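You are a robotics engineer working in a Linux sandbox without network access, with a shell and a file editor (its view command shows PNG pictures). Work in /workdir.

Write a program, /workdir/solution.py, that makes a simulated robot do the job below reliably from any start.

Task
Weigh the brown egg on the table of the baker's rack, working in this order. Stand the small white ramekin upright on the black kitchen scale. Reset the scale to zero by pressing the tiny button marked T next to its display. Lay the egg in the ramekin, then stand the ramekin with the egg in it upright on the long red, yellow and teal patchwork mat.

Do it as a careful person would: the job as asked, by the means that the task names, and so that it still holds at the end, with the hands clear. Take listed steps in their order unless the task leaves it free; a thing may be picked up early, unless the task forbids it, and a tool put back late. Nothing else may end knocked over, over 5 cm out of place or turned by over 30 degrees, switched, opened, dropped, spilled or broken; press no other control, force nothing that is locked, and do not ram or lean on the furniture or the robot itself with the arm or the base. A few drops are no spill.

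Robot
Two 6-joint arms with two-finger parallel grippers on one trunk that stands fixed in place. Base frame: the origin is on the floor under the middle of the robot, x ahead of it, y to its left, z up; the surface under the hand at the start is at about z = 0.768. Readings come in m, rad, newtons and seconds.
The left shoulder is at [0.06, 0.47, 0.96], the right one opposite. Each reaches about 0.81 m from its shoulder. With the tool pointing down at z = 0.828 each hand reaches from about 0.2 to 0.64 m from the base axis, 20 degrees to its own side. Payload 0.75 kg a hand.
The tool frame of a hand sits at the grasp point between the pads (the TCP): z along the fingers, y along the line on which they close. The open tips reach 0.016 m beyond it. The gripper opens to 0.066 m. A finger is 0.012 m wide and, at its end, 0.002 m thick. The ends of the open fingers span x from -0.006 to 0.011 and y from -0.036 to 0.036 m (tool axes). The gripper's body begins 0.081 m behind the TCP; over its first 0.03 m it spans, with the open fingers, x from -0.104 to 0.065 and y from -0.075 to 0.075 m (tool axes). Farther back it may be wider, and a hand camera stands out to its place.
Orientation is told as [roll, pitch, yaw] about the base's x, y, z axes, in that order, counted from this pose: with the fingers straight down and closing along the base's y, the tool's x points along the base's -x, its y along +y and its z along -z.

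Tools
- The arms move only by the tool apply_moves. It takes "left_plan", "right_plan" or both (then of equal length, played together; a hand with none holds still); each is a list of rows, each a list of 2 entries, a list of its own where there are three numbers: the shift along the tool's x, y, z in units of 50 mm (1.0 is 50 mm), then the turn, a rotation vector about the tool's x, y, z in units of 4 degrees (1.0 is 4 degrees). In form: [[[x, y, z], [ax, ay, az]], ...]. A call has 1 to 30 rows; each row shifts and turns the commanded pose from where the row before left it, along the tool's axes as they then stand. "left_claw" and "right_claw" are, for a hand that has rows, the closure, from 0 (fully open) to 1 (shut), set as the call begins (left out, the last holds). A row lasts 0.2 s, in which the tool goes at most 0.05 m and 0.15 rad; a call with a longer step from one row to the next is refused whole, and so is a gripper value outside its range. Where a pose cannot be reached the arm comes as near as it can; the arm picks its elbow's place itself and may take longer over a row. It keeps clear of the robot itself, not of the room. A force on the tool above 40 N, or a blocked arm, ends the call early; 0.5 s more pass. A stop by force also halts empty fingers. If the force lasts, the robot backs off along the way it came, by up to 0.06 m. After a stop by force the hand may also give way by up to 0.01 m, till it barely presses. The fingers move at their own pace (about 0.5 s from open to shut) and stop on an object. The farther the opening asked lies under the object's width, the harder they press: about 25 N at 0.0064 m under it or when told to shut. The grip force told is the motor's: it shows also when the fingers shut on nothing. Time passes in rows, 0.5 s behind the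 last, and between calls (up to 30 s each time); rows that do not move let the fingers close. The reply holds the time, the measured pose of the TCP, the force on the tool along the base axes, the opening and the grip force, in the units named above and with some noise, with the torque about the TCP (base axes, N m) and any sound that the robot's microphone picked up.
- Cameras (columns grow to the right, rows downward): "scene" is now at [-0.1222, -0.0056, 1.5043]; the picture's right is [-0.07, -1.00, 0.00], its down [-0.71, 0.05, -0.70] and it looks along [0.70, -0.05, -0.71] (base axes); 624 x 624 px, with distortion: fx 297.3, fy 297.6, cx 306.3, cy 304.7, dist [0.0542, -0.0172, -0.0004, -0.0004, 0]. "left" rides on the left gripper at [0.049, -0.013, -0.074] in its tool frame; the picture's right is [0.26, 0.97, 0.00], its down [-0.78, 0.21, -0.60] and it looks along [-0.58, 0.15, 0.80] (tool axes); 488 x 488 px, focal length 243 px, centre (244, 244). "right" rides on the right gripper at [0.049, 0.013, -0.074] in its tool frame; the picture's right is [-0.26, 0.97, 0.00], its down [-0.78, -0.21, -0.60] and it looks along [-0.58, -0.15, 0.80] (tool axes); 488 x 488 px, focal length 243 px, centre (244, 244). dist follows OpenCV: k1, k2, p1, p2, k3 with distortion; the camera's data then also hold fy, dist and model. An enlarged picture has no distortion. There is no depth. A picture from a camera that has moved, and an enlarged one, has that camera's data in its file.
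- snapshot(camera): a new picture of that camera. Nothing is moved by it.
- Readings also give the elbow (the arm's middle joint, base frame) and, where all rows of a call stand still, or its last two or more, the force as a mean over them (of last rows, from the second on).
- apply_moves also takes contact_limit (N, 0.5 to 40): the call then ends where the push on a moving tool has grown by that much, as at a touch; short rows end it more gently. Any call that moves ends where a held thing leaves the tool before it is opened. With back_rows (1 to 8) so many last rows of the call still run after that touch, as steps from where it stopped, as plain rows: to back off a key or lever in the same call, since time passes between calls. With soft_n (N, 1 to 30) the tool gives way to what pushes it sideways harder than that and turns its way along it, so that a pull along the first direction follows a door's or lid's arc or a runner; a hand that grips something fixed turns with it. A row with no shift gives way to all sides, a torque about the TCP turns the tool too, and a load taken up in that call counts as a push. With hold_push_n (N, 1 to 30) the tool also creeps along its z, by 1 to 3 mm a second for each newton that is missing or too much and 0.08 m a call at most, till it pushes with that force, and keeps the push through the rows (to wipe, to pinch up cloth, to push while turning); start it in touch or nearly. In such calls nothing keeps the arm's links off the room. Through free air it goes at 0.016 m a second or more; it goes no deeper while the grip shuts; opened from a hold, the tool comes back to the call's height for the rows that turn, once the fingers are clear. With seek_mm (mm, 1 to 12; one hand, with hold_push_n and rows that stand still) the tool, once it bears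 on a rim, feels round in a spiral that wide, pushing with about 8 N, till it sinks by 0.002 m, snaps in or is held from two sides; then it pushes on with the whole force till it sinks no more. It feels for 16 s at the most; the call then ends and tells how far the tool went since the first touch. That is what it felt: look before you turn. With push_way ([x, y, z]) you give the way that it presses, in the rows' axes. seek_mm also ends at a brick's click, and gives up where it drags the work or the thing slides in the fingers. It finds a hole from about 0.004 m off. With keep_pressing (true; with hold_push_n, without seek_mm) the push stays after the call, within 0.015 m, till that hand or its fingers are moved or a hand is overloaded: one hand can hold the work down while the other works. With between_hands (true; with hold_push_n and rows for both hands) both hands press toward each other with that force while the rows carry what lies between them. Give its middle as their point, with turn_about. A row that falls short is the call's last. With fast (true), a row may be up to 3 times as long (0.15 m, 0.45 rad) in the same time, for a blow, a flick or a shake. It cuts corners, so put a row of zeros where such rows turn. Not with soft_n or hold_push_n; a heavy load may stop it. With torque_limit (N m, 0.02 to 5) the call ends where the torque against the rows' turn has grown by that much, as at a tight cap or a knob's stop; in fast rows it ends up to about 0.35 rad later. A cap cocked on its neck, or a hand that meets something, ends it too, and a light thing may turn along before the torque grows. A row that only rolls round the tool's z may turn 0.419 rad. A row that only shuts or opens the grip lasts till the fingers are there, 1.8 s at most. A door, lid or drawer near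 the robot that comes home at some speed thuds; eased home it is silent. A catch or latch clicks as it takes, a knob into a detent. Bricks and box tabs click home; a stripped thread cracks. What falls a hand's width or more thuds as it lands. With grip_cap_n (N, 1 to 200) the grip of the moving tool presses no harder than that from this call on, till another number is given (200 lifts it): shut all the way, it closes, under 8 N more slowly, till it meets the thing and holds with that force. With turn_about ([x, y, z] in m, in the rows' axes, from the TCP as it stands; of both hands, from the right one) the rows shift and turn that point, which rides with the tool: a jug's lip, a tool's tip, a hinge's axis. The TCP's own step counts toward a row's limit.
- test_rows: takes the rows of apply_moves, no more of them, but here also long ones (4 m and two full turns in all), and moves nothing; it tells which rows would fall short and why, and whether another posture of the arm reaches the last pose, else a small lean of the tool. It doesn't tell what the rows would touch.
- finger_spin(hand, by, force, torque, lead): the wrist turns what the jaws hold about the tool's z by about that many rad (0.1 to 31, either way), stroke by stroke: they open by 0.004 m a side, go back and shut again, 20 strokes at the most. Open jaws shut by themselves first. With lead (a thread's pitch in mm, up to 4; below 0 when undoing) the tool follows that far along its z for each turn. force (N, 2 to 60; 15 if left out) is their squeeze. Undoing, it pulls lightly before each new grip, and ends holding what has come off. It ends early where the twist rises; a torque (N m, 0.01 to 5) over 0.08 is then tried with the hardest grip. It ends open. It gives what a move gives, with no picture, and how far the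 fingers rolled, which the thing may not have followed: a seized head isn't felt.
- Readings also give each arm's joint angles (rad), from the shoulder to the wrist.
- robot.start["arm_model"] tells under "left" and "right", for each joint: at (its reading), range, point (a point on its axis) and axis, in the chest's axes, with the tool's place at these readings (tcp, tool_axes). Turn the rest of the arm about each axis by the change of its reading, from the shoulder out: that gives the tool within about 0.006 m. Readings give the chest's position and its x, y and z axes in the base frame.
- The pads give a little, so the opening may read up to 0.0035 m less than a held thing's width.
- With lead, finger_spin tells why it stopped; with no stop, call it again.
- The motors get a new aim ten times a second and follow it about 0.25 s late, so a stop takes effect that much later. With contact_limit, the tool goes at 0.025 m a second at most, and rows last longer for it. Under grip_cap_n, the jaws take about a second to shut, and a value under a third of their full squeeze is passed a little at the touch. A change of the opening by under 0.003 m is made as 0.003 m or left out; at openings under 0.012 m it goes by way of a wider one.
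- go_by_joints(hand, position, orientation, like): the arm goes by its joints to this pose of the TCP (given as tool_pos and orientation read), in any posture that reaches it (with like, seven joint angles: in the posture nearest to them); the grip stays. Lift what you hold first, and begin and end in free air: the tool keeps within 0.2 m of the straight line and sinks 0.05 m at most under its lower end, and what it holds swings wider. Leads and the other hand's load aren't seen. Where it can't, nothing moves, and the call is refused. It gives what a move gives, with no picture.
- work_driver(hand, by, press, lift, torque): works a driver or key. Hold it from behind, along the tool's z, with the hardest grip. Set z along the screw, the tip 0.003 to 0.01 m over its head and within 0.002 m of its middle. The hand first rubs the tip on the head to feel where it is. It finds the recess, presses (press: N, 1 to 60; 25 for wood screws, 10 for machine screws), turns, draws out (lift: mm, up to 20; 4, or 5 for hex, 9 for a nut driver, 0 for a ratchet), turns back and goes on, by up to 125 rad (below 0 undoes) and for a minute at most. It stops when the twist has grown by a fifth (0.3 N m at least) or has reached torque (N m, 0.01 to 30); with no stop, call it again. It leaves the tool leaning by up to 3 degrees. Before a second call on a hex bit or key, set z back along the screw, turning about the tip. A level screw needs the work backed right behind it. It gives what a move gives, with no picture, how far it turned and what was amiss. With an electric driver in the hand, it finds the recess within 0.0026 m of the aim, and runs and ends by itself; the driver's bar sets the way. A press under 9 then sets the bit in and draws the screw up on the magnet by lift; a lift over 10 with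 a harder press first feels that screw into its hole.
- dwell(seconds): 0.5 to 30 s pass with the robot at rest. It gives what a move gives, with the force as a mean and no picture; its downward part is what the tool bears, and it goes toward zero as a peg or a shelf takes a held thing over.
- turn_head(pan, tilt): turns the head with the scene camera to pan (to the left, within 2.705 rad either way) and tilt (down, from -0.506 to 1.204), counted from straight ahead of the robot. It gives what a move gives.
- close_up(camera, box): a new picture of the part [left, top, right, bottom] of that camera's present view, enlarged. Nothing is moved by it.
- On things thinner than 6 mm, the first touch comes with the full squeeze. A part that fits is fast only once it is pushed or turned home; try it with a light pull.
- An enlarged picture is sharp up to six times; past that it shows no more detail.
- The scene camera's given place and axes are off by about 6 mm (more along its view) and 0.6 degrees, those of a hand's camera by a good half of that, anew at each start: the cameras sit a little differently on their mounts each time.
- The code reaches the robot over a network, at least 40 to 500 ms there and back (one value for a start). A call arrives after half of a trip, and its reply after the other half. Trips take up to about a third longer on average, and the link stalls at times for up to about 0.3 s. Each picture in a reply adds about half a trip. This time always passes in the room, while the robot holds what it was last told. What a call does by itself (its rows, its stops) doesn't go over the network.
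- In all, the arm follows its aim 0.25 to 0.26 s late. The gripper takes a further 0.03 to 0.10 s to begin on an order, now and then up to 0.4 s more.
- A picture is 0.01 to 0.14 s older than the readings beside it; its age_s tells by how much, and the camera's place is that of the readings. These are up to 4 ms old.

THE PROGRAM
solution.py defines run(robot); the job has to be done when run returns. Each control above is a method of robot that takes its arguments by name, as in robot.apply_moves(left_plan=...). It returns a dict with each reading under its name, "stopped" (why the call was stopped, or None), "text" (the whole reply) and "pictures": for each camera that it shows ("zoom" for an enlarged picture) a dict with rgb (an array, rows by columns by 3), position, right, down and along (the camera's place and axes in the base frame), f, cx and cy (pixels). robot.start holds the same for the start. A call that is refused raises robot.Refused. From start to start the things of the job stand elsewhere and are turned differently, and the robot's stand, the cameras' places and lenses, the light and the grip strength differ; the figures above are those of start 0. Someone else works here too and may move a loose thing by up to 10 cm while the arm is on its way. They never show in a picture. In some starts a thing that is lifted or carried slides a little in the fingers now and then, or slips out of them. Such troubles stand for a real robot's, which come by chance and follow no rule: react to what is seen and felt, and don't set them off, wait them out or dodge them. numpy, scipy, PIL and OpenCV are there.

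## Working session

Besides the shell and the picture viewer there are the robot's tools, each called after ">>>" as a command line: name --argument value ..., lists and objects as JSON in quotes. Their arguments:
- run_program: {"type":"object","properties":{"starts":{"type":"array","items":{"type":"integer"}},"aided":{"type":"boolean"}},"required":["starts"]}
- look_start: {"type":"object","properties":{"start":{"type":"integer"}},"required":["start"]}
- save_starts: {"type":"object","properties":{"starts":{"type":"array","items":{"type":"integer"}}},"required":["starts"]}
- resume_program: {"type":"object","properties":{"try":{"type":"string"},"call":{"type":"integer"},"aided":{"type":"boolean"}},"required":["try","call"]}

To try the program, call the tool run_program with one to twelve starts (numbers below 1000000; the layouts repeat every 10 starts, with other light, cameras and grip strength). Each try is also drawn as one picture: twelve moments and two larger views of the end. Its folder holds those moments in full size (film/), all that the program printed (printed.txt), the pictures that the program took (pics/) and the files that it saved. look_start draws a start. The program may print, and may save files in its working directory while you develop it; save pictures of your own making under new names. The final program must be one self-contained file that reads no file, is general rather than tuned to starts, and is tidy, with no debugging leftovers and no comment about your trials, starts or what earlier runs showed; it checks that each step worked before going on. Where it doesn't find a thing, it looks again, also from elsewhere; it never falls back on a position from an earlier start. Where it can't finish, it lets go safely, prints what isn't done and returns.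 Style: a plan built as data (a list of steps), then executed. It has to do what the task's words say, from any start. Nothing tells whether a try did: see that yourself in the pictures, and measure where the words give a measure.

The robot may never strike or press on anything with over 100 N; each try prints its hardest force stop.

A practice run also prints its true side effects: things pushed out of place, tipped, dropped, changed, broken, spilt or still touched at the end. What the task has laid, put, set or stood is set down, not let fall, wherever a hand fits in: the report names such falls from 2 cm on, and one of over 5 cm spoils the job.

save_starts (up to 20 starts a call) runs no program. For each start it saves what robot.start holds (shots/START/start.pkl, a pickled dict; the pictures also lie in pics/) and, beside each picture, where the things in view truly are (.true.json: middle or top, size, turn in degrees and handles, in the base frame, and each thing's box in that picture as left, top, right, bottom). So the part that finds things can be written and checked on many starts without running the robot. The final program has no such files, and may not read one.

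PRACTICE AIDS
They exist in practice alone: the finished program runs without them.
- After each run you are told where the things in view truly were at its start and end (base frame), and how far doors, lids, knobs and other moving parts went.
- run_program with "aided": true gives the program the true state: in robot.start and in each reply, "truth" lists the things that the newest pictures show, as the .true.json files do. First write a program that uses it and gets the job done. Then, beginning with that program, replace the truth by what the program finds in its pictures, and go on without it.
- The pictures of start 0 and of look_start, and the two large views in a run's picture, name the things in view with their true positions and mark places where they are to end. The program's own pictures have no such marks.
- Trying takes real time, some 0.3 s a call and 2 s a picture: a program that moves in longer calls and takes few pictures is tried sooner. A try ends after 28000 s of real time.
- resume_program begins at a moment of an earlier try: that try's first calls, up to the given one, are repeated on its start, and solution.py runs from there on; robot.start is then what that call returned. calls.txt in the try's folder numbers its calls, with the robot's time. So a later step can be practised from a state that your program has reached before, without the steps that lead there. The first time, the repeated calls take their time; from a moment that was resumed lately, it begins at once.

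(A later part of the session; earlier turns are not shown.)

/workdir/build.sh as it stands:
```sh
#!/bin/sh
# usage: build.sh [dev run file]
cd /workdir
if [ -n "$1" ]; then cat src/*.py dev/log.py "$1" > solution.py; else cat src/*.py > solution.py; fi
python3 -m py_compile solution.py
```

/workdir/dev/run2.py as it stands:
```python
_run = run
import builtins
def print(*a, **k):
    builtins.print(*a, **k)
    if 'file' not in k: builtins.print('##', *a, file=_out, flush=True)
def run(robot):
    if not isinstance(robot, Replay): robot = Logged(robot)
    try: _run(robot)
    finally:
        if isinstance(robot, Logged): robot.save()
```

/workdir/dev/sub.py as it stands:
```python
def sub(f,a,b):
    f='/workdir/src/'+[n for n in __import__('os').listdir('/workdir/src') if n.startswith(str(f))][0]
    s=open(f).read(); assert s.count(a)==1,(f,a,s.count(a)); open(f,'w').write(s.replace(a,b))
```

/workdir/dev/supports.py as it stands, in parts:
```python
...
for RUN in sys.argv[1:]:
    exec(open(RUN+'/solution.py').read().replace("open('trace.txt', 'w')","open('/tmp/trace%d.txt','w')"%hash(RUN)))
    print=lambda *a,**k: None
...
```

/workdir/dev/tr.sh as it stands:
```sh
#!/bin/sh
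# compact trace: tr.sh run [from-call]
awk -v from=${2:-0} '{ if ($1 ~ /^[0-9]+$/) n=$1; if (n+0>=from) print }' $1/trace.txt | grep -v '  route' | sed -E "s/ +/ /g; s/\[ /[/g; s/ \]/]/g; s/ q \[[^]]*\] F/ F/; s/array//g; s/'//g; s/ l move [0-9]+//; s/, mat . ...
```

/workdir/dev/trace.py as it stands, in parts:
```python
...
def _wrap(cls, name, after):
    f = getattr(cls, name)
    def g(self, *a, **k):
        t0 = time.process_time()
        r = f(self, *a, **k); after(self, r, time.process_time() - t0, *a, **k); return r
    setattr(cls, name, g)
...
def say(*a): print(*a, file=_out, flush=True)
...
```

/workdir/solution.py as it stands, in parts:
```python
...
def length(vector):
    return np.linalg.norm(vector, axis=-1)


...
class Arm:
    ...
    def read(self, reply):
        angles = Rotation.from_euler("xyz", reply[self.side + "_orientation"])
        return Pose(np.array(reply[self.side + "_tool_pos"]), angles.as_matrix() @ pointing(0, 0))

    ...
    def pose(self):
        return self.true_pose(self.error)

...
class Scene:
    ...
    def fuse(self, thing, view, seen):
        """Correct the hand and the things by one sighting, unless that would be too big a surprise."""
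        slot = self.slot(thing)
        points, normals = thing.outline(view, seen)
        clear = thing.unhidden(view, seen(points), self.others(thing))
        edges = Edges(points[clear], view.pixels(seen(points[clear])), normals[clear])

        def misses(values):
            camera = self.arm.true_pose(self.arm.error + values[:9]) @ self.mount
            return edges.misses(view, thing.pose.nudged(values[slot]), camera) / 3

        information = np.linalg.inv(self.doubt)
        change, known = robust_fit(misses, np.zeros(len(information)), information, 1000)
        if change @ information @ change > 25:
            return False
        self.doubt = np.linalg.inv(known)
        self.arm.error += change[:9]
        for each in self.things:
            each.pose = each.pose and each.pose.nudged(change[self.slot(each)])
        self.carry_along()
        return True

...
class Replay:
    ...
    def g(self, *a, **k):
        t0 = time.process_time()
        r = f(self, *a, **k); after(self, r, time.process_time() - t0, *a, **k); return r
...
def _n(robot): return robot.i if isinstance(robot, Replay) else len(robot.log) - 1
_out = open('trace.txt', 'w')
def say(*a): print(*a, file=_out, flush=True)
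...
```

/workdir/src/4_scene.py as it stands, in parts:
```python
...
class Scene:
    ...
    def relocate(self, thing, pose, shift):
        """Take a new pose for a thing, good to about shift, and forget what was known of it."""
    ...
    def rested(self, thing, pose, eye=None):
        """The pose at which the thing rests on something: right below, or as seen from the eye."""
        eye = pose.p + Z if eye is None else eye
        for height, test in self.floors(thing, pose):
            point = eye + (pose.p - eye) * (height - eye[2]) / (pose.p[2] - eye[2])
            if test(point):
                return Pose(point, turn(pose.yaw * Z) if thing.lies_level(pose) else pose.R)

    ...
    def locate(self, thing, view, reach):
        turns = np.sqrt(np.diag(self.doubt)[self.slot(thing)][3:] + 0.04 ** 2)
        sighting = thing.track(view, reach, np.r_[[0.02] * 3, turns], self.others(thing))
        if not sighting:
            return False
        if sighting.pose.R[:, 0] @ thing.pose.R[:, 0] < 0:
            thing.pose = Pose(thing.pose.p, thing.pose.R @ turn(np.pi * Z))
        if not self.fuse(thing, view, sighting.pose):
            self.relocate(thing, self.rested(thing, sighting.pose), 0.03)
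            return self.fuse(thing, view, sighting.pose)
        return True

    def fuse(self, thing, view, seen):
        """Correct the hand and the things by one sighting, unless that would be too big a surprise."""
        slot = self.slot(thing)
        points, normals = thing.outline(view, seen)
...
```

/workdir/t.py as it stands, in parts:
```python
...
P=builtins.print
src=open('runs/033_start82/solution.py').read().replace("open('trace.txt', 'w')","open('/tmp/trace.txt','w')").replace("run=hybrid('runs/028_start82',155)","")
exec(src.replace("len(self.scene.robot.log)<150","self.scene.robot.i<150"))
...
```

View /workdir/m0.png

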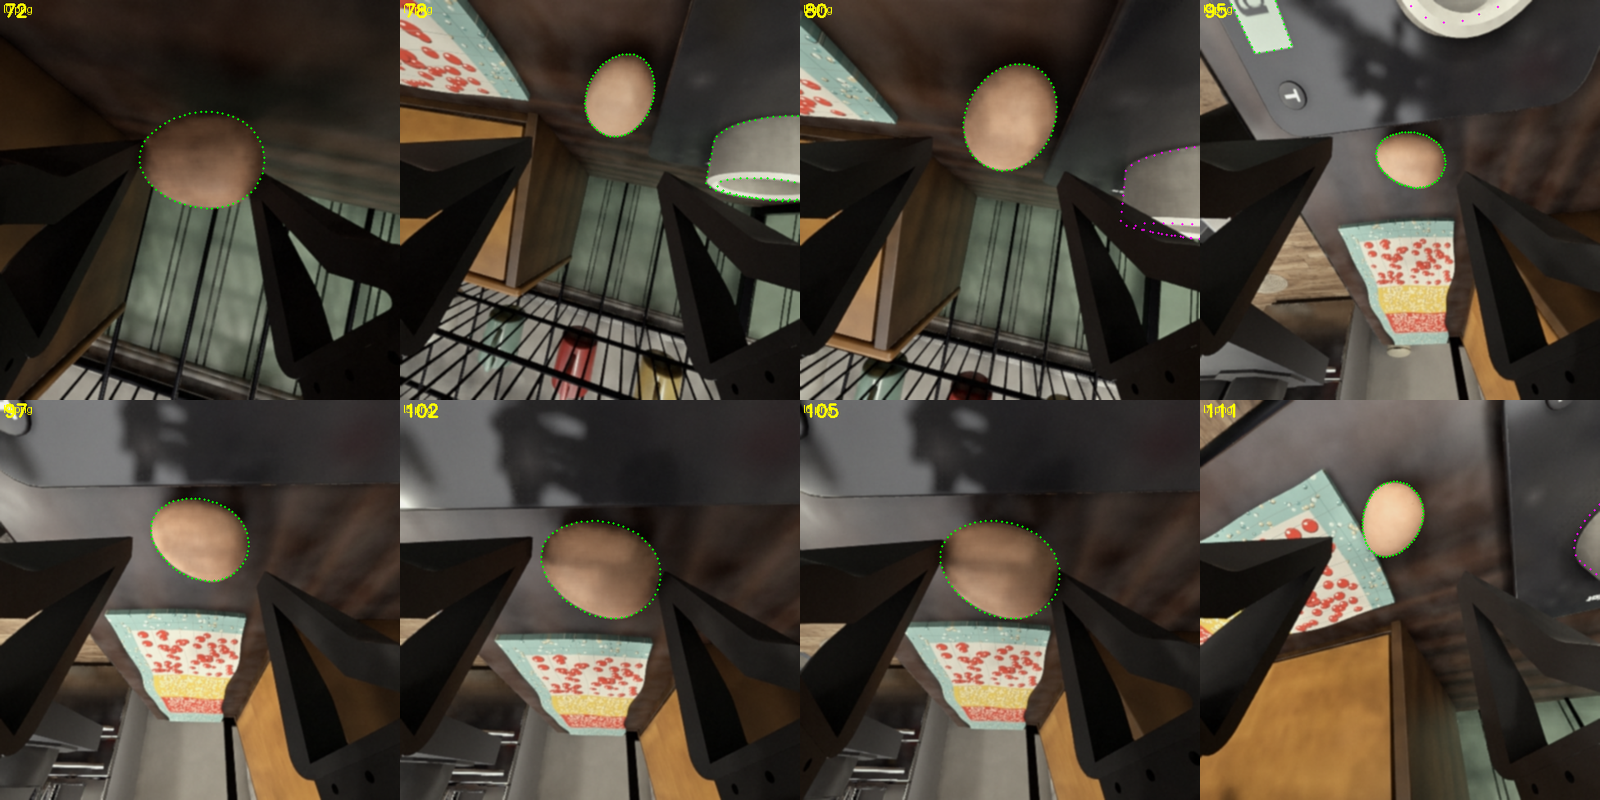

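```bash
cd /workdir; cat > dev/surprise.py <<'EOF'
import sys,builtins,os
P=builtins.print
for RUN in sys.argv[1:]:
    src=open(RUN+'/solution.py').read().replace("open('trace.txt', 'w')","open('/tmp/trace%d.txt','w')"%os.getpid())
    src=src.replace("        if change @ information @ change > 25:","        S.append((self.robot.i,thing.name[0],round(float(change @ information @ change),1),round(1000*float(length(seen.p-thing.pose.p))),round(1000*float(length(seen.p[:2]-thing.pose.p[:2])))))\n        if change @ information @ change > 25:")
    S=[]; g={'S':S}
    exec(src,g); g['print']=lambda *a,**k: None
    try: g['run'](g['Replay'](RUN))
    except g['Replay'].End as e: pass
    P(RUN,len(S),S[0],[s for s in S if s[2]>7 or s[3]>12],flush=True)
EOF
(python3 dev/surprise.py runs/025_* runs/028_start89 > /tmp/a.txt 2>&1 &  python3 dev/surprise.py runs/026_*  runs/024_start6[0-2] > /tmp/b.txt 2>&1; wait); cat /tmp/a.txt /tmp/b.txt | tr -d "'"
```

```text
runs/025_start63 16 (12, r, 3.3, 15, 15) [(12, r, 3.3, 15, 15), (12, e, 3.0, 19, 18), (31, e, 3.7, 15, 13)]
Traceback (most recent call last):
  File "/workdir/dev/surprise.py", line 10, in <module>
    P(RUN,len(S),S[0],[s for s in S if s[2]>7 or s[3]>12],flush=True)
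                 ~^^^
IndexError: list index out of range
Traceback (most recent call last):
  File "/workdir/dev/surprise.py", line 10, in <module>
    P(RUN,len(S),S[0],[s for s in S if s[2]>7 or s[3]>12],flush=True)
                 ~^^^
IndexError: list index out of range
```

```bash
cd /workdir; sed -i 's/len(S),S\[0\],/len(S),S[:1],/' dev/surprise.py; (python3 dev/surprise.py runs/025_start6[4-9] runs/025_start7* runs/028_start89 > /tmp/a.txt 2>&1 &  python3 dev/surprise.py runs/026_*  runs/024_start6[0-2] > /tmp/b.txt 2>&1; wait); cat /tmp/a.txt /tmp/b.txt | tr -d "'"
```

```text
runs/025_start64 0 [] []
runs/025_start68 15 [(12, r, 2.7, 24, 23)] [(12, r, 2.7, 24, 23), (31, e, 3.0, 13, 12), (60, r, 24.0, 3, 3)]
runs/025_start69 20 [(12, r, 1.9, 19, 18)] [(12, r, 1.9, 19, 18), (63, e, 2.4, 13, 13), (81, r, 8.7, 2, 2)]
runs/025_start70 17 [(12, r, 0.4, 8, 8)] [(12, e, 1.3, 25, 20), (61, r, 9.7, 2, 2)]
runs/025_start71 17 [(12, r, 0.1, 5, 5)] [(21, e, 0.5, 14, 13), (63, r, 38.8, 5, 5)]
runs/025_start72 16 [(12, r, 1.0, 3, 3)] []
runs/025_start73 21 [(17, r, 0.9, 14, 14)] [(17, r, 0.9, 14, 14), (36, e, 3.8, 16, 15), (63, r, 13.1, 3, 3), (139, s, 2.0, 13, 13)]
runs/028_start89 36 [(19, r, 1.3, 15, 14)] [(19, r, 1.3, 15, 14), (42, s, 18.6, 36, 36), (42, r, 16.2, 28, 28), (42, e, 29.0, 42, 41), (44, s, 76.6, 15, 15), (46, e, 1.8, 14, 13), (64, e, 17.1, 25, 25), (78, r, 18.1, 34, 34), (78, e, 22.0, 25, 25), (95, s, 8.9, 35, 35), (120, s, 55.2, 37, 37), (120, r, 27.3, 33, 33)]
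runs/026_start55 0 [] []
runs/026_start73 0 [] []
runs/026_start74 0 [] []
runs/026_start75 0 [] []
runs/026_start76 0 [] []
runs/026_start77 0 [] []
runs/026_start78 0 [] []
runs/026_start79 0 [] []
runs/024_start60 17 [(12, r, 0.7, 12, 12)] [(31, e, 3.9, 15, 13)]
runs/024_start61 15 [(12, r, 0.4, 9, 9)] []
runs/024_start62 18 [(12, r, 1.2, 19, 19)] [(12, r, 1.2, 19, 19), (12, e, 0.4, 15, 12), (58, r, 7.6, 2, 2)]
```

```bash
cd /workdir; cat > t.py <<'EOF'
exec(open('dev/sub.py').read())
sub(4, '''        if not self.fuse(thing, view, sighting.pose):
            self.relocate(thing, self.rested(thing, sighting.pose), 0.03)
            return self.fuse(thing, view, sighting.pose)
        return True

    def fuse(self, thing, view, seen):
        """Correct the hand and the things by one sighting, unless that would be too big a surprise."""
''', '''        if self.fuse(thing, view, sighting.pose, sigmas=3.2):
            return True
        self.relocate(thing, self.rested(thing, sighting.pose), 0.03)
        return self.fuse(thing, view, sighting.pose, sigmas=5)

    def fuse(self, thing, view, seen, sigmas):
        """Correct the hand and the things by one sighting, unless that would be too big a surprise."""
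''')
sub(4, '''        if change @ information @ change > 25:''', '''        if change @ information @ change > sigmas ** 2:''')
s=open('dev/trace.py').read()
s+='''_wrap(Scene, 'fuse', lambda s, r, dt, t, v, seen, sigmas: r or say('  rejected', t.name, sigmas, (seen.p - t.pose.p) * 1000))
'''
open('dev/trace.py','w').write(s)
EOF
python3 t.py; cat dev/trace.py dev/run2.py > dev/cur.py; ./build.sh dev/cur.py
```

```text
(no output)
```

>>> run_program --starts '[90,91,92,93,94,95,96,97,98,99]'

```text
start 90: the program ran to its end; ended at 182 s after 94 calls; force stops 0; side effects: none; picture: runs/034_start90/film.png
truly, at the start (base frame, m): ramekin middle [0.506, 0.101, 0.787], turned -1.0 degrees; kitchen scale pan top [0.538, 0.26, 0.788], turned -90.0 degrees; kitchen scale tare button middle [0.434, 0.205, 0.789], slid to -0.0 (shut 0.0, open 0.002); hen egg middle [0.595, 0.117, 0.791], turned -16.0 degrees; quilted table mat middle [0.481, -0.182, 0.773], its own corners [[0.553, -0.424, 0.773], [0.551, 0.053, 0.773], [0.413, 0.058, 0.773], [0.414, -0.419, 0.773]], 100% lying open; bread box door middle [0.614, -0.165, 0.882], turned to -0.0 degrees (shut 0.0, open 92.0); kitchen scale middle [0.52, 0.26, 0.779], turned -90.0 degrees; blue canning jar middle [0.665, -0.2, 1.181], turned 90.0 degrees; microwave timer dial middle [0.562, 0.686, 1.15], turned to 0.0 degrees (shut 0.0, open 270.0); mug middle [0.802, 0.285, 1.172], turned -165.0 degrees
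truly, at the end (base frame, m): ramekin middle [0.482, -0.011, 0.793], turned -43.0 degrees; kitchen scale pan top [0.538, 0.26, 0.788], turned -90.0 degrees; kitchen scale tare button middle [0.434, 0.205, 0.789], slid to -0.0 (shut 0.0, open 0.002); hen egg middle [0.483, -0.012, 0.806], turned -82.0 degrees; quilted table mat middle [0.481, -0.182, 0.773], its own corners [[0.553, -0.424, 0.773], [0.551, 0.053, 0.773], [0.413, 0.058, 0.773], [0.414, -0.419, 0.773]], 100% lying open; kitchen scale middle [0.52, 0.26, 0.779], turned -90.0 degrees
truly, parts that move: kitchen scale tare button slides from 0 (shut) to 2 (open) mm: -0 at the start, -0 to 2 on the way, -0 at the end; bread box door turns from 0 (shut) to 92 (open) degrees: -0 at the start, -0 to -0 on the way, -0 at the end; microwave timer dial turns from 0 (shut) to 270 (open) degrees: 0 at the start, 0 to 0 on the way, 0 at the end
Next: stand the ramekin on the scale
Next: reset the scale to zero
Next: lay the egg in the ramekin
Next: stand the ramekin with the egg on the mat
All steps are done.

start 91: the program ran to its end; ended at 186 s after 95 calls; force stops 0; side effects: none; picture: runs/034_start91/film.png
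truly, at the start (base frame, m): ramekin middle [0.36, 0.022, 0.787], turned 90.0 degrees; kitchen scale pan top [0.488, 0.16, 0.788], turned -90.0 degrees; kitchen scale tare button middle [0.384, 0.105, 0.789], slid to -0.0 (shut 0.0, open 0.002); hen egg middle [0.486, -0.009, 0.791], turned -14.0 degrees; quilted table mat middle [0.431, -0.283, 0.773], its own corners [[0.502, -0.524, 0.773], [0.501, -0.048, 0.773], [0.363, -0.042, 0.773], [0.364, -0.519, 0.773]], 100% lying open; kitchen scale middle [0.47, 0.16, 0.779], turned -90.0 degrees; bread box door middle [0.564, -0.265, 0.882], turned to -0.0 degrees (shut 0.0, open 92.0); blue canning jar middle [0.615, -0.3, 1.181], turned 90.0 degrees
truly, at the end (base frame, m): ramekin middle [0.429, -0.11, 0.793], turned 15.0 degrees; kitchen scale pan top [0.488, 0.16, 0.788], turned -90.0 degrees; kitchen scale tare button middle [0.384, 0.105, 0.789], slid to -0.0 (shut 0.0, open 0.002); hen egg middle [0.431, -0.112, 0.807], turned -107.0 degrees; quilted table mat middle [0.431, -0.283, 0.773], its own corners [[0.502, -0.524, 0.773], [0.501, -0.048, 0.773], [0.363, -0.042, 0.773], [0.364, -0.519, 0.773]], 100% lying open; kitchen scale middle [0.47, 0.16, 0.779], turned -90.0 degrees; bread box door middle [0.564, -0.265, 0.882], turned to -0.0 degrees (shut 0.0, open 92.0); microwave stop button middle [0.501, 0.611, 1.068], slid to -0.0 (shut 0.0, open 0.002); microwave start button middle [0.539, 0.583, 1.068], slid to -0.0 (shut 0.0, open 0.002); microwave timer dial middle [0.513, 0.586, 1.15], turned to 0.0 degrees (shut 0.0, open 270.0); blue canning jar middle [0.615, -0.3, 1.181], turned 90.0 degrees
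truly, parts that move: kitchen scale tare button slides from 0 (shut) to 2 (open) mm: -0 at the start, -0 to 2 on the way, -0 at the end; bread box door turns from 0 (shut) to 92 (open) degrees: -0 at the start, -0 to -0 on the way, -0 at the end; microwave stop button slides from 0 (shut) to 2 (open) mm: -0 at the start, -0 to -0 on the way, -0 at the end; microwave start button slides from 0 (shut) to 2 (open) mm: -0 at the start, -0 to -0 on the way, -0 at the end; microwave timer dial turns from 0 (shut) to 270 (open) degrees: 0 at the start, 0 to 0 on the way, 0 at the end
Next: stand the ramekin on the scale
Next: reset the scale to zero
Next: lay the egg in the ramekin
Next: stand the ramekin with the egg on the mat
All steps are done.

start 92: the program ran to its end; ended at 197 s after 101 calls; force stops 0; side effects: none; picture: runs/034_start92/film.png
truly, at the start (base frame, m): ramekin middle [0.357, 0.011, 0.787], turned -163.0 degrees; kitchen scale pan top [0.488, 0.16, 0.788], turned -90.0 degrees; kitchen scale tare button middle [0.384, 0.105, 0.789], slid to -0.0 (shut 0.0, open 0.002); hen egg middle [0.494, 0.013, 0.791], turned -23.0 degrees; quilted table mat middle [0.431, -0.282, 0.773], its own corners [[0.503, -0.524, 0.773], [0.501, -0.047, 0.773], [0.363, -0.042, 0.773], [0.364, -0.519, 0.773]], 100% lying open; bread box door middle [0.564, -0.265, 0.882], turned to -0.0 degrees (shut 0.0, open 92.0); blue canning jar middle [0.615, -0.3, 1.181], turned 90.0 degrees; kitchen scale middle [0.47, 0.16, 0.779], turned -90.0 degrees; bread box middle [0.689, -0.265, 0.884], turned -90.0 degrees; mug middle [0.752, -0.145, 1.172], turned 165.0 degrees
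truly, at the end (base frame, m): ramekin middle [0.434, -0.109, 0.793], turned 131.0 degrees; kitchen scale pan top [0.488, 0.16, 0.788], turned -90.0 degrees; hen egg middle [0.435, -0.11, 0.807], turned -120.0 degrees; quilted table mat middle [0.431, -0.282, 0.773], its own corners [[0.503, -0.524, 0.773], [0.501, -0.047, 0.773], [0.363, -0.042, 0.773], [0.364, -0.519, 0.773]], 100% lying open; kitchen scale middle [0.47, 0.16, 0.779], turned -90.0 degrees; bread box door middle [0.564, -0.265, 0.882], turned to -0.0 degrees (shut 0.0, open 92.0); microwave stop button middle [0.501, 0.611, 1.068], slid to -0.0 (shut 0.0, open 0.002); microwave start button middle [0.539, 0.583, 1.068], slid to -0.0 (shut 0.0, open 0.002); microwave timer dial middle [0.512, 0.586, 1.15], turned to 0.0 degrees (shut 0.0, open 270.0); blue canning jar middle [0.615, -0.3, 1.181], turned 90.0 degrees
truly, parts that move: kitchen scale tare button slides from 0 (shut) to 2 (open) mm: -0 at the start, -0 to 2 on the way, -0 at the end; bread box door turns from 0 (shut) to 92 (open) degrees: -0 at the start, -0 to -0 on the way, -0 at the end; microwave stop button slides from 0 (shut) to 2 (open) mm: -0 at the start, -0 to -0 on the way, -0 at the end; microwave start button slides from 0 (shut) to 2 (open) mm: -0 at the start, -0 to -0 on the way, -0 at the end; microwave timer dial turns from 0 (shut) to 270 (open) degrees: 0 at the start, 0 to 0 on the way, 0 at the end
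Next: stand the ramekin on the scale
Next: reset the scale to zero
Next: lay the egg in the ramekin
Next: stand the ramekin with the egg on the mat
All steps are done.

start 93: the program ran to its end; ended at 189 s after 93 calls; force stops 0; side effects: none; picture: runs/034_start93/film.png
truly, at the start (base frame, m): ramekin middle [0.408, 0.065, 0.787], turned 20.0 degrees; kitchen scale pan top [0.488, 0.21, 0.788], turned -90.0 degrees; kitchen scale tare button middle [0.384, 0.155, 0.789], slid to -0.0 (shut 0.0, open 0.002); hen egg middle [0.568, 0.052, 0.791], turned -59.0 degrees; quilted table mat middle [0.431, -0.232, 0.773], its own corners [[0.503, -0.474, 0.773], [0.501, 0.003, 0.773], [0.363, 0.008, 0.773], [0.364, -0.469, 0.773]], 100% lying open; bread box door middle [0.564, -0.215, 0.882], turned to -0.0 degrees (shut 0.0, open 92.0); kitchen scale middle [0.47, 0.21, 0.779], turned -90.0 degrees; blue canning jar middle [0.615, -0.25, 1.181], turned 90.0 degrees; bread box middle [0.689, -0.215, 0.884], turned -90.0 degrees
truly, at the end (base frame, m): ramekin middle [0.43, -0.077, 0.793], turned 52.0 degrees; kitchen scale pan top [0.488, 0.21, 0.788], turned -90.0 degrees; kitchen scale tare button middle [0.384, 0.155, 0.789], slid to -0.0 (shut 0.0, open 0.002); hen egg middle [0.431, -0.077, 0.806], turned 6.0 degrees; quilted table mat middle [0.431, -0.232, 0.773], its own corners [[0.503, -0.474, 0.773], [0.501, 0.003, 0.773], [0.363, 0.008, 0.773], [0.364, -0.469, 0.773]], 100% lying open; kitchen scale middle [0.47, 0.21, 0.779], turned -90.0 degrees; bread box door middle [0.564, -0.215, 0.882], turned to -0.0 degrees (shut 0.0, open 92.0); microwave stop button middle [0.501, 0.661, 1.068], slid to -0.0 (shut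 0.0, open 0.002); microwave start button middle [0.539, 0.633, 1.068], slid to -0.0 (shut 0.0, open 0.002); blue canning jar middle [0.615, -0.25, 1.181], turned 90.0 degrees; microwave timer dial middle [0.512, 0.636, 1.15], turned to 0.0 degrees (shut 0.0, open 270.0)
truly, parts that move: kitchen scale tare button slides from 0 (shut) to 2 (open) mm: -0 at the start, -0 to 2 on the way, -0 at the end; bread box door turns from 0 (shut) to 92 (open) degrees: -0 at the start, -0 to -0 on the way, -0 at the end; microwave stop button slides from 0 (shut) to 2 (open) mm: -0 at the start, -0 to -0 on the way, -0 at the end; microwave start button slides from 0 (shut) to 2 (open) mm: -0 at the start, -0 to -0 on the way, -0 at the end; microwave timer dial turns from 0 (shut) to 270 (open) degrees: 0 at the start, 0 to 0 on the way, 0 at the end
Next: stand the ramekin on the scale
Next: reset the scale to zero
Next: lay the egg in the ramekin
Next: stand the ramekin with the egg on the mat
All steps are done.

start 94: the program ran to its end; ended at 205 s after 112 calls; force stops 0; side effects: none; picture: runs/034_start94/film.png
truly, at the start (base frame, m): ramekin middle [0.471, 0.06, 0.787], turned 23.0 degrees; kitchen scale pan top [0.538, 0.21, 0.788], turned -90.0 degrees; kitchen scale tare button middle [0.434, 0.155, 0.789], slid to -0.0 (shut 0.0, open 0.002); hen egg middle [0.601, 0.046, 0.791], turned -169.0 degrees; quilted table mat middle [0.481, -0.232, 0.773], its own corners [[0.553, -0.474, 0.773], [0.551, 0.003, 0.773], [0.413, 0.008, 0.773], [0.414, -0.469, 0.773]], 100% lying open; bread box door middle [0.614, -0.215, 0.882], turned to -0.0 degrees (shut 0.0, open 92.0); kitchen scale middle [0.52, 0.21, 0.779], turned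 -90.0 degrees; blue canning jar middle [0.665, -0.25, 1.181], turned 90.0 degrees
truly, at the end (base frame, m): ramekin middle [0.479, -0.062, 0.793], turned 3.0 degrees; kitchen scale pan top [0.538, 0.21, 0.788], turned -90.0 degrees; hen egg middle [0.478, -0.063, 0.806], turned 155.0 degrees; quilted table mat middle [0.481, -0.232, 0.773], its own corners [[0.553, -0.474, 0.773], [0.551, 0.003, 0.773], [0.413, 0.008, 0.773], [0.414, -0.469, 0.773]], 100% lying open; kitchen scale middle [0.52, 0.21, 0.779], turned -90.0 degrees; bread box door middle [0.614, -0.215, 0.882], turned to -0.0 degrees (shut 0.0, open 92.0); microwave stop button middle [0.551, 0.661, 1.068], slid to -0.0 (shut 0.0, open 0.002)
truly, parts that move: kitchen scale tare button slides from 0 (shut) to 2 (open) mm: -0 at the start, -0 to 2 on the way, -0 at the end; bread box door turns from 0 (shut) to 92 (open) degrees: -0 at the start, -0 to -0 on the way, -0 at the end; microwave stop button slides from 0 (shut) to 2 (open) mm: -0 at the start, -0 to -0 on the way, -0 at the end; microwave start button slides from 0 (shut) to 2 (open) mm: -0 at the start, -0 to -0 on the way, -0 at the end
Next: stand the ramekin on the scale
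Next: reset the scale to zero
Next: lay the egg in the ramekin
Next: stand the ramekin with the egg on the mat
All steps are done.

start 95: the program ran to its end; ended at 188 s after 94 calls; force stops 0; side effects: none; picture: runs/034_start95/film.png
truly, at the start (base frame, m): ramekin middle [0.358, 0.011, 0.787], turned -65.0 degrees; kitchen scale pan top [0.438, 0.16, 0.788], turned -90.0 degrees; kitchen scale tare button middle [0.334, 0.105, 0.789], slid to -0.0 (shut 0.0, open 0.002); hen egg middle [0.6, 0.011, 0.791], turned -33.0 degrees; quilted table mat middle [0.381, -0.283, 0.773], its own corners [[0.452, -0.524, 0.773], [0.451, -0.048, 0.773], [0.313, -0.042, 0.773], [0.314, -0.519, 0.773]], 100% lying open; bread box door middle [0.514, -0.265, 0.882], turned to -0.0 degrees (shut 0.0, open 92.0); kitchen scale middle [0.42, 0.16, 0.779], turned -90.0 degrees; blue canning jar middle [0.565, -0.3, 1.181], turned 90.0 degrees; bread box middle [0.639, -0.265, 0.884], turned -90.0 degrees; mug middle [0.702, 0.185, 1.172], turned -165.0 degrees; mug middle [0.702, -0.145, 1.172], turned 165.0 degrees; mug middle [0.701, 0.02, 1.172], turned 180.0 degrees
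truly, at the end (base frame, m): ramekin middle [0.386, -0.108, 0.793], turned -137.0 degrees; kitchen scale pan top [0.438, 0.16, 0.788], turned -90.0 degrees; kitchen scale tare button middle [0.334, 0.105, 0.789], slid to -0.0 (shut 0.0, open 0.002); hen egg middle [0.387, -0.109, 0.806], turned -107.0 degrees; quilted table mat middle [0.381, -0.283, 0.773], its own corners [[0.452, -0.524, 0.773], [0.451, -0.048, 0.773], [0.313, -0.042, 0.773], [0.314, -0.519, 0.773]], 100% lying open; kitchen scale middle [0.42, 0.16, 0.779], turned -90.0 degrees; bread box door middle [0.514, -0.265, 0.882], turned to -0.0 degrees (shut 0.0, open 92.0); microwave stop button middle [0.451, 0.611, 1.068], slid to -0.0 (shut 0.0, open 0.002); microwave start button middle [0.489, 0.583, 1.068], slid to -0.0 (shut 0.0, open 0.002); microwave timer dial middle [0.463, 0.586, 1.15], turned to 0.0 degrees (shut 0.0, open 270.0); blue canning jar middle [0.565, -0.3, 1.181], turned 90.0 degrees; air fryer timer dial middle [0.328, 0.732, 0.815], turned to 0.0 degrees (shut 0.0, open 240.0); microwave door middle [0.284, 0.747, 1.152], turned to 0.0 degrees (shut 0.0, open 100.0)
truly, parts that move: kitchen scale tare button slides from 0 (shut) to 2 (open) mm: -0 at the start, -0 to 2 on the way, -0 at the end; bread box door turns from 0 (shut) to 92 (open) degrees: -0 at the start, -0 to -0 on the way, -0 at the end; microwave start button slides from 0 (shut) to 2 (open) mm: -0 at the start, -0 to -0 on the way, -0 at the end; microwave stop button slides from 0 (shut) to 2 (open) mm: -0 at the start, -0 to -0 on the way, -0 at the end; microwave timer dial turns from 0 (shut) to 270 (open) degrees: 0 at the start, 0 to 0 on the way, 0 at the end; air fryer timer dial turns from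 0 (shut) to 240 (open) degrees: 0 at the start, 0 to 0 on the way, 0 at the end; microwave door turns from 0 (shut) to 100 (open) degrees: 0 at the start, 0 to 0 on the way, 0 at the end
Next: stand the ramekin on the scale
Next: reset the scale to zero
Next: lay the egg in the ramekin
Next: stand the ramekin with the egg on the mat
All steps are done.

start 96: the program ran to its end; ended at 244 s after 117 calls; force stops 0; side effects: none; picture: runs/034_start96/film.png
truly, at the start (base frame, m): ramekin middle [0.38, 0.01, 0.787], turned 90.0 degrees; kitchen scale pan top [0.488, 0.16, 0.788], turned -90.0 degrees; kitchen scale tare button middle [0.384, 0.105, 0.789], slid to -0.0 (shut 0.0, open 0.002); hen egg middle [0.653, 0.009, 0.791], turned -153.0 degrees; quilted table mat middle [0.431, -0.283, 0.773], its own corners [[0.502, -0.524, 0.773], [0.501, -0.048, 0.773], [0.363, -0.042, 0.773], [0.364, -0.519, 0.773]], 100% lying open; kitchen scale middle [0.47, 0.16, 0.779], turned -90.0 degrees; bread box door middle [0.564, -0.265, 0.882], turned to -0.0 degrees (shut 0.0, open 92.0); blue canning jar middle [0.615, -0.3, 1.181], turned 90.0 degrees
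truly, at the end (base frame, m): ramekin middle [0.432, -0.111, 0.793], turned 126.0 degrees; kitchen scale pan top [0.488, 0.16, 0.788], turned -90.0 degrees; kitchen scale tare button middle [0.384, 0.105, 0.789], slid to -0.0 (shut 0.0, open 0.002); hen egg middle [0.433, -0.11, 0.806], turned 101.0 degrees; quilted table mat middle [0.431, -0.283, 0.773], its own corners [[0.502, -0.524, 0.773], [0.501, -0.048, 0.773], [0.363, -0.043, 0.773], [0.364, -0.519, 0.773]], 100% lying open; kitchen scale middle [0.47, 0.16, 0.779], turned -90.0 degrees; microwave stop button middle [0.501, 0.611, 1.068], slid to -0.0 (shut 0.0, open 0.002); bread box door middle [0.564, -0.265, 0.882], turned to -0.0 degrees (shut 0.0, open 92.0); microwave start button middle [0.539, 0.583, 1.068], slid to -0.0 (shut 0.0, open 0.002); microwave timer dial middle [0.513, 0.586, 1.15], turned to 0.0 degrees (shut 0.0, open 270.0); blue canning jar middle [0.615, -0.3, 1.181], turned 90.0 degrees; microwave door middle [0.334, 0.747, 1.152], turned to 0.0 degrees (shut 0.0, open 100.0)
truly, parts that move: kitchen scale tare button slides from 0 (shut) to 2 (open) mm: -0 at the start, -0 to 2 on the way, -0 at the end; bread box door turns from 0 (shut) to 92 (open) degrees: -0 at the start, -0 to -0 on the way, -0 at the end; microwave stop button slides from 0 (shut) to 2 (open) mm: -0 at the start, -0 to -0 on the way, -0 at the end; microwave start button slides from 0 (shut) to 2 (open) mm: -0 at the start, -0 to -0 on the way, -0 at the end; microwave timer dial turns from 0 (shut) to 270 (open) degrees: 0 at the start, 0 to 0 on the way, 0 at the end; microwave door turns from 0 (shut) to 100 (open) degrees: 0 at the start, 0 to 0 on the way, 0 at the end
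Next: stand the ramekin on the scale
Next: reset the scale to zero
Next: lay the egg in the ramekin
Next: stand the ramekin with the egg on the mat
All steps are done.

start 97: the program ran to its end; ended at 263 s after 151 calls; force stops 0; side effects: none; picture: runs/034_start97/film.png
truly, at the start (base frame, m): ramekin middle [0.363, 0.118, 0.787], turned -2.0 degrees; kitchen scale pan top [0.488, 0.26, 0.788], turned -90.0 degrees; kitchen scale tare button middle [0.384, 0.205, 0.789], slid to -0.0 (shut 0.0, open 0.002); hen egg middle [0.463, 0.119, 0.791], turned -36.0 degrees; quilted table mat middle [0.431, -0.182, 0.773], its own corners [[0.503, -0.424, 0.773], [0.501, 0.053, 0.773], [0.363, 0.058, 0.773], [0.364, -0.419, 0.773]], 100% lying open; kitchen scale middle [0.47, 0.26, 0.779], turned -90.0 degrees; bread box door middle [0.564, -0.165, 0.882], turned to -0.0 degrees (shut 0.0, open 92.0); blue canning jar middle [0.615, -0.2, 1.181], turned 90.0 degrees; mug middle [0.752, 0.285, 1.172], turned -165.0 degrees; bread box middle [0.689, -0.165, 0.884], turned -90.0 degrees; mug middle [0.751, 0.12, 1.172], turned -180.0 degrees; mug middle [0.752, -0.045, 1.172], turned 165.0 degrees
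truly, at the end (base frame, m): ramekin middle [0.43, -0.037, 0.793], turned 75.0 degrees; kitchen scale pan top [0.488, 0.26, 0.788], turned -90.0 degrees; kitchen scale tare button middle [0.384, 0.205, 0.789], slid to -0.0 (shut 0.0, open 0.002); hen egg middle [0.431, -0.039, 0.808], turned -10.0 degrees; quilted table mat middle [0.431, -0.182, 0.773], its own corners [[0.503, -0.424, 0.773], [0.501, 0.053, 0.773], [0.363, 0.058, 0.773], [0.364, -0.419, 0.773]], 100% lying open; kitchen scale middle [0.47, 0.26, 0.779], turned -90.0 degrees; bread box door middle [0.564, -0.165, 0.882], turned to -0.0 degrees (shut 0.0, open 92.0)
truly, parts that move: kitchen scale tare button slides from 0 (shut) to 2 (open) mm: -0 at the start, -0 to 2 on the way, -0 at the end; bread box door turns from 0 (shut) to 92 (open) degrees: -0 at the start, -0 to -0 on the way, -0 at the end
Next: stand the ramekin on the scale
Next: reset the scale to zero
Next: lay the egg in the ramekin
Next: stand the ramekin with the egg on the mat
Trouble: the ramekin isn't in the fingers
Next: stand the ramekin with the egg on the mat
All steps are done.

start 98: the program ran to its end; ended at 405 s after 179 calls; force stops 0; side effects: none; picture: runs/034_start98/film.png
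truly, at the start (base frame, m): ramekin middle [0.461, 0.071, 0.787], turned 180.0 degrees; kitchen scale pan top [0.538, 0.21, 0.788], turned -90.0 degrees; kitchen scale tare button middle [0.434, 0.155, 0.789], slid to -0.0 (shut 0.0, open 0.002); hen egg middle [0.622, 0.076, 0.791], turned 8.0 degrees; quilted table mat middle [0.481, -0.232, 0.773], its own corners [[0.553, -0.474, 0.773], [0.551, 0.003, 0.773], [0.413, 0.008, 0.773], [0.414, -0.469, 0.773]], 100% lying open; kitchen scale middle [0.52, 0.21, 0.779], turned -90.0 degrees; bread box door middle [0.614, -0.215, 0.882], turned to -0.0 degrees (shut 0.0, open 92.0); blue canning jar middle [0.665, -0.25, 1.181], turned 90.0 degrees
truly, at the end (base frame, m): ramekin middle [0.483, -0.055, 0.793], turned -126.0 degrees; kitchen scale pan top [0.538, 0.211, 0.788], turned -90.0 degrees; hen egg middle [0.483, -0.056, 0.807], turned 47.0 degrees; quilted table mat middle [0.481, -0.232, 0.773], its own corners [[0.553, -0.474, 0.773], [0.551, 0.003, 0.773], [0.413, 0.008, 0.773], [0.414, -0.469, 0.773]], 100% lying open; kitchen scale middle [0.52, 0.211, 0.779], turned -90.0 degrees; bread box door middle [0.614, -0.215, 0.882], turned to -0.0 degrees (shut 0.0, open 92.0); microwave stop button middle [0.551, 0.661, 1.068], slid to -0.0 (shut 0.0, open 0.002); microwave start button middle [0.589, 0.633, 1.068], slid to -0.0 (shut 0.0, open 0.002)
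truly, parts that move: kitchen scale tare button slides from 0 (shut) to 2 (open) mm: -0 at the start, -0 to 2 on the way, -0 at the end; bread box door turns from 0 (shut) to 92 (open) degrees: -0 at the start, -0 to -0 on the way, -0 at the end; microwave stop button slides from 0 (shut) to 2 (open) mm: -0 at the start, -0 to -0 on the way, -0 at the end; microwave start button slides from 0 (shut) to 2 (open) mm: -0 at the start, -0 to -0 on the way, -0 at the end
Next: stand the ramekin on the scale
Trouble: the ramekin isn't where it was
Next: stand the ramekin on the scale
Trouble: the fingers have too little of the rim
Next: stand the ramekin on the scale
Next: reset the scale to zero
Next: lay the egg in the ramekin
Next: stand the ramekin with the egg on the mat
Trouble: the left arm stopped: stopped in row 10 (left hand): the held thing left the tool; the commanded pose is now the measured one
Next: stand the ramekin with the egg on the mat
Trouble: the fingers have too little of the rim
Next: stand the ramekin with the egg on the mat
All steps are done.

start 99: the program ran to its end; ended at 245 s after 123 calls; force stops 0; side effects: none; picture: runs/034_start99/film.png
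truly, at the start (base frame, m): ramekin middle [0.413, 0.073, 0.787], turned 7.0 degrees; kitchen scale pan top [0.538, 0.21, 0.788], turned -90.0 degrees; kitchen scale tare button middle [0.434, 0.155, 0.789], slid to -0.0 (shut 0.0, open 0.002); hen egg middle [0.69, 0.09, 0.791], turned -98.0 degrees; quilted table mat middle [0.481, -0.232, 0.773], its own corners [[0.553, -0.474, 0.773], [0.551, 0.003, 0.773], [0.413, 0.008, 0.773], [0.414, -0.469, 0.773]], 100% lying open; kitchen scale middle [0.52, 0.21, 0.779], turned -90.0 degrees; bread box door middle [0.614, -0.215, 0.882], turned to -0.0 degrees (shut 0.0, open 92.0); blue canning jar middle [0.665, -0.25, 1.181], turned 90.0 degrees
truly, at the end (base frame, m): ramekin middle [0.474, -0.065, 0.793], turned -19.0 degrees; kitchen scale pan top [0.538, 0.21, 0.788], turned -90.0 degrees; kitchen scale tare button middle [0.434, 0.155, 0.789], slid to -0.0 (shut 0.0, open 0.002); hen egg middle [0.476, -0.065, 0.809], turned -75.0 degrees; quilted table mat middle [0.481, -0.232, 0.773], its own corners [[0.553, -0.474, 0.773], [0.551, 0.003, 0.773], [0.413, 0.008, 0.773], [0.414, -0.469, 0.773]], 100% lying open; kitchen scale middle [0.52, 0.21, 0.779], turned -90.0 degrees; bread box door middle [0.614, -0.215, 0.882], turned to -0.0 degrees (shut 0.0, open 92.0)
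truly, parts that move: kitchen scale tare button slides from 0 (shut) to 2 (open) mm: -0 at the start, -0 to 2 on the way, -0 at the end; bread box door turns from 0 (shut) to 92 (open) degrees: -0 at the start, -0 to -0 on the way, -0 at the end; microwave stop button slides from 0 (shut) to 2 (open) mm: -0 at the start, -0 to -0 on the way, -0 at the end
Next: stand the ramekin on the scale
Trouble: the ramekin isn't where it was
Next: stand the ramekin on the scale
Next: reset the scale to zero
Next: lay the egg in the ramekin
Next: stand the ramekin with the egg on the mat
All steps are done.
```

```bash
cd /workdir; grep -E "hangs\?|rejected|calibrate" runs/034_*/trace.txt | sed -E 's/runs.034_start//; s/.trace.txt//; s/ +/ /g' | grep -v "calibrate False" | cut -c1-100; dev/tr.sh runs/034_start98 0 200 | grep -v choose | head -64
```

```text
90:4 calibrate True 0.96 [-3.7 -2.6 6.6]
90:88 hangs? False [0.6, 0.9] 228
91:4 calibrate True 1.0 [ 0.4 -1.1 -2.4]
91: rejected egg 3.2 [-43.2 -4.2 -20.8]
91: rejected ramekin 3.2 [ 2.9 -1.3 0.1]
91:89 hangs? False [0.72, 0.86] 192
92:4 calibrate True 0.97 [-2. -3.3 2. ]
92: rejected ramekin 3.2 [ 3.3 -1.5 -0.1]
92:95 hangs? False [0.76, 0.94] 204
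93:4 calibrate True 0.96 [-4.4 4.4 4.9]
93:87 hangs? False [0.02, 0.9] 266
94:4 calibrate True 1.0 [-0.7 -0.7 -0.2]
94:106 hangs? False [0.14, 0.66] 249
95:4 calibrate True 1.0 [-2.9 0.6 -1.7]
95: rejected ramekin 3.2 [ 3.2 -0.9 -0.1]
95:88 hangs? False [0.64, 0.88] 213
96:4 calibrate True 1.0 [-0. -0.1 -6.5]
96:111 hangs? False [0.63, 0.7] 218
97:4 calibrate True 1.0 [ 4.8 -3.2 -0.6]
97:96 hangs? False [0.17, 0.91] 474
97:122 hangs? True [0.4, 0.34] 294
97:130 hangs? True [0.43, 0.37] 292
97:138 hangs? False [0.44, 0.47] 292
98:4 calibrate True 0.97 [ 0.3 -2.8 2.2]
98: rejected ramekin 3.2 [ 2.6 0.7 -0.1]
98:116 hangs? False [0.67, 0.98] 541
98:141 hangs? False [-0.17, 0.94] 344
98:165 hangs? True [0.85, 0.54] 280
98:173 hangs? False [0.08, 0.52] 284
99:4 calibrate True 1.0 [-3.3 1. -2.1]
99: rejected ramekin 3.2 [28.1 7.7 -0.2]
99:117 hangs? False [0.41, 0.91] 246
1 r move 11 [250. -420. 1020.] miss [0.9 0.9 5.7] F [-0.9, 0.7, 3.7] w 0.0659
3 [22.6 189.9 950.] miss [0.7 -1.4 -3.] F [-0.4, -8.6, -0.6] w 0.0659
4 calibrate True 0.97 [0.3 -2.8 2.2]
5 [250. 330. 990.] miss [0.5 -1.9 -3.8] F [0.9, 0.3, -5.2] w 0.0659
 filled False 0.001
10 survey 2.5s [scale [415.3 212.7 788.] y0 t0, ramekin [441.5 74.2 770.] y0 t0, egg [597.4 79.1 791.2] y9 t0
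## Next: stand the ramekin on the scale
11 [410.6 62.9 877.3] miss [0.1 0.3 0.6] F [8.4, -10.0, 1.9] w 0.0659
12 look 0.3s [ramekin [442.7 73.3 770.] y0 t0] e [-0. 0.3 0.2 0.9 2.1 0.] [-10.2 5.3 -1.] 
13 [416.6 54.8 835.1] miss [0.6 -1.6 2.1] F [8.4, -9.9, -0.1] w 0.0319
14 look 0.1s [] e [-0. 0.3 0.2 0.9 2.1 0.] [-10.2 5.3 -1.] 
## Trouble: the ramekin isnt where it was
15 [417.7 53.2 866.9] miss [0.1 -0.2 -0.9] F [-3.9, 3.2, -3.2] w 0.0319
16 [378.6 98.8 866.9] miss [-0.5 0.4 0.3] F [-2.9, 3.3, -3.3] w 0.0319
17 [250. 330. 990.] miss [-0.6 1. -1.6] F [-2.8, 2.0, -1.3] w 0.0319
 filled False 0.002
21 survey 1.7s [scale [415.3 212.7 788.] y0 t0, ramekin [506.5 73.1 770.] y0 t0, egg [597.3 79.1 791.2] y9 t0
## Next: stand the ramekin on the scale
22 [470.6 66.9 874.7] miss [0.4 -0.5 -0.2] F [10.3, -9.6, 0.5] w 0.0659
23 look 0.1s [ramekin [508.9 73.1 770.] y0 t0, egg [595.1 79.6 791.1] y-174 t1] e [-0.1 0.3 0.3 1.1 2.4 0.2] [-10.6 3.7 -0.9] 
24 [483.7 53.4 834.7] miss [1.1 -0.2 -0.2] F [8.8, -8.0, -0.6] w 0.0319
25 look 0.2s [ramekin [508.9 73. 770.] y0 t0] e [-0.1 0.2 0.3 1.3 2.6 -0.1] [-10.3 2.4 -0.7] 
26 [483.7 53.3 826.7] miss [-1.7 1.3 -2.1] F [-6.4, 5.9, -2.5] w 0.0319
27 [483.7 53.3 802.7] miss [0.7 0.2 0.7] F [-2.3, 2.3, -1.0] w 0.0319
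28 grip 200 0.0095 33.2
29 [484.5 53.3 817.7] miss [0. -0.3 -1.] F [-5.4, 4.2, -2.8] w 0.0065
30 look 0.2s [ramekin [508.4 71.9 770.7] y-0 t3] e [-0.1 0.2 0.3 1.3 2.6 -0.1] [-10.3 2.4 -0.7] (([16.6, 29.6, 43.1]), np.float64(31.5))
## Trouble: the fingers have too little of the rim
31 grip 200 0.0065 33.5
32 [488.4 54.3 831.3] miss [-0.9 -0.4 1.1] F [-4.1, 2.5, -1.9] w 0.0065
33 [487.5 53.9 815.4] miss [0.1 -0.2 2.] F [-0.3, -1.6, -0.3] w 0.0065
34 [487.6 53.7 817.4] miss [0.1 -0.1 0.3] F [-1.5, 1.1, -2.1] w 0.0154
35 [487.6 53.7 847.4] miss [0.2 -0. -0.8] F [12.7, -11.2, 0.0] w 0.0154
36 [250. 330. 990.] miss [0.9 1.2 0.5] F [0.5, -0.8, 1.2] w 0.0154
 filled False 0.002
40 survey 1.6s [scale [415.3 212.7 788.] y0 t0, ramekin [508.3 72.1 770.] y-0 t0, egg [597.4 79.1 791.2] y9 t0
## Next: stand the ramekin on the scale
41 [516.6 107.6 874.7] miss [-0.4 0.4 0.] F [-11.2, 8.9, -3.8] w 0.0659
42 look 0.1s [ramekin [508.5 71.8 769.9] y-0 t0, egg [596.8 79.9 792.6] y8 t7] e [-0.1 0.2 0.3 0.7 2.8 -0.3] [-8.8 1.9 -0.8] 
43 [529.5 95.9 834.6] miss [1.9 0. -0.3] F [13.1, -10.0, -0.1] w 0.0319
44 look 0.1s [ramekin [508.7 71.7 769.8] y-0 t0, egg [597.1 80.1 792.8] y9 t9] e [-0.1 0.2 0.3 1.2 2.6 -0.7] [-10.7 1.3 -0.] 
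45 [529.7 95.8 826.5] miss [-0.4 0.5 0.5] F [6.1, -4.7, 0.4] w 0.0319
46 [529.7 95.8 802.5] miss [-1.1 0.3 -0.1] F [-7.6, 4.5, -1.7] w 0.0319
47 grip 200 0.0084 33.2
48 [529.5 95.9 816.6] miss [0.1 -0.6 -1.4] F [0.8, -1.1, -3.1] w 0.0084
49 look 0.1s [ramekin [510.8 72. 782.] y-0 t2] e [-0.1 0.2 0.3 1.2 2.6 -0.7] [-10.7 1.3 -0.] (([11.1, -29.9, 31.6]), np.float64(18.5))
50 [533.6 238.5 836.2] miss [0.4 1.3 -1.3] F [7.9, -2.9, -1.2] w 0.008
51 check scale [415.3 212.7 788.] y0 t0
52 look 0.1s [ramekin [521. 212.6 802.7] y13 t3] e [-0.1 0.2 0.3 1.2 2.6 -0.7] [-10.7 1.3 -0.] (([9.5, -31. , 30.5]), np.float64(18.3))
53 [532.9 238.3 830.] miss [-0.9 1.4 -0.2] F [-1.2, 0.9, -1.3] w 0.008
54 [532.9 238.3 818.] miss [1.2 -0.6 2.8] F [4.2, -2.3, 0.8] w 0.008
55 [534.2 237.7 820.9] miss [0.1 -0.2 0.2] F [-5.2, 3.2, -2.0] w 0.0279
56 [534.2 237.7 850.9] miss [-0.1 -1. 1.] F [8.8, -4.4, 0.0] w 0.0279
57 [250. 330. 990.] miss [-0.1 1. 1.4] F [-2.6, 3.3, 0.2] w 0.0279
 filled False 0.004
60 survey 1.5s [scale [415.3 212.7 788.] y0 t0, ramekin [521.2 212.2 788.] y12 t0, egg [597.4 79.1 791.2] y9 t0
## Next: reset the scale to zero
61 [416.9 156.4 882.] miss [-1.4 -0.7 -0.1] F [5.5, -4.6, 0.5] w 0.0659
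62 look 0.1s [scale [415. 212.5 788.] y-0 t0, ramekin [520.5 210. 788.] y12 t0, egg [595.2 81.4 791.8] y12 t6] e [-0.2 0.2 0.4 1.3 2.8 -0.6] [-8.4 2.1 -0.2] 
63 [416.3 156.2 827.] miss [-0.6 -1.1 -1.2] F [2.0, -2.4, -0.8] w 0.05
64 look 0.3s [scale [415. 212.4 787.9] y-0 t0, egg [596.3 80.7 791.6] y13 t8] e [-0.2 0.2 0.6 1.4 2.4 -0.7] [-9. 2. 1.6] 
65 grip 200 0.0 25.4
66 [416.3 156. 812.9] miss [1.1 -0.2 -1.] F [2.5, -0.9, -2.3] w 0.0
67 [416.3 156. 812.9] miss [-0.7 0.9 -0.1] F [5.0, -5.0, -1.8] w 0.0
```

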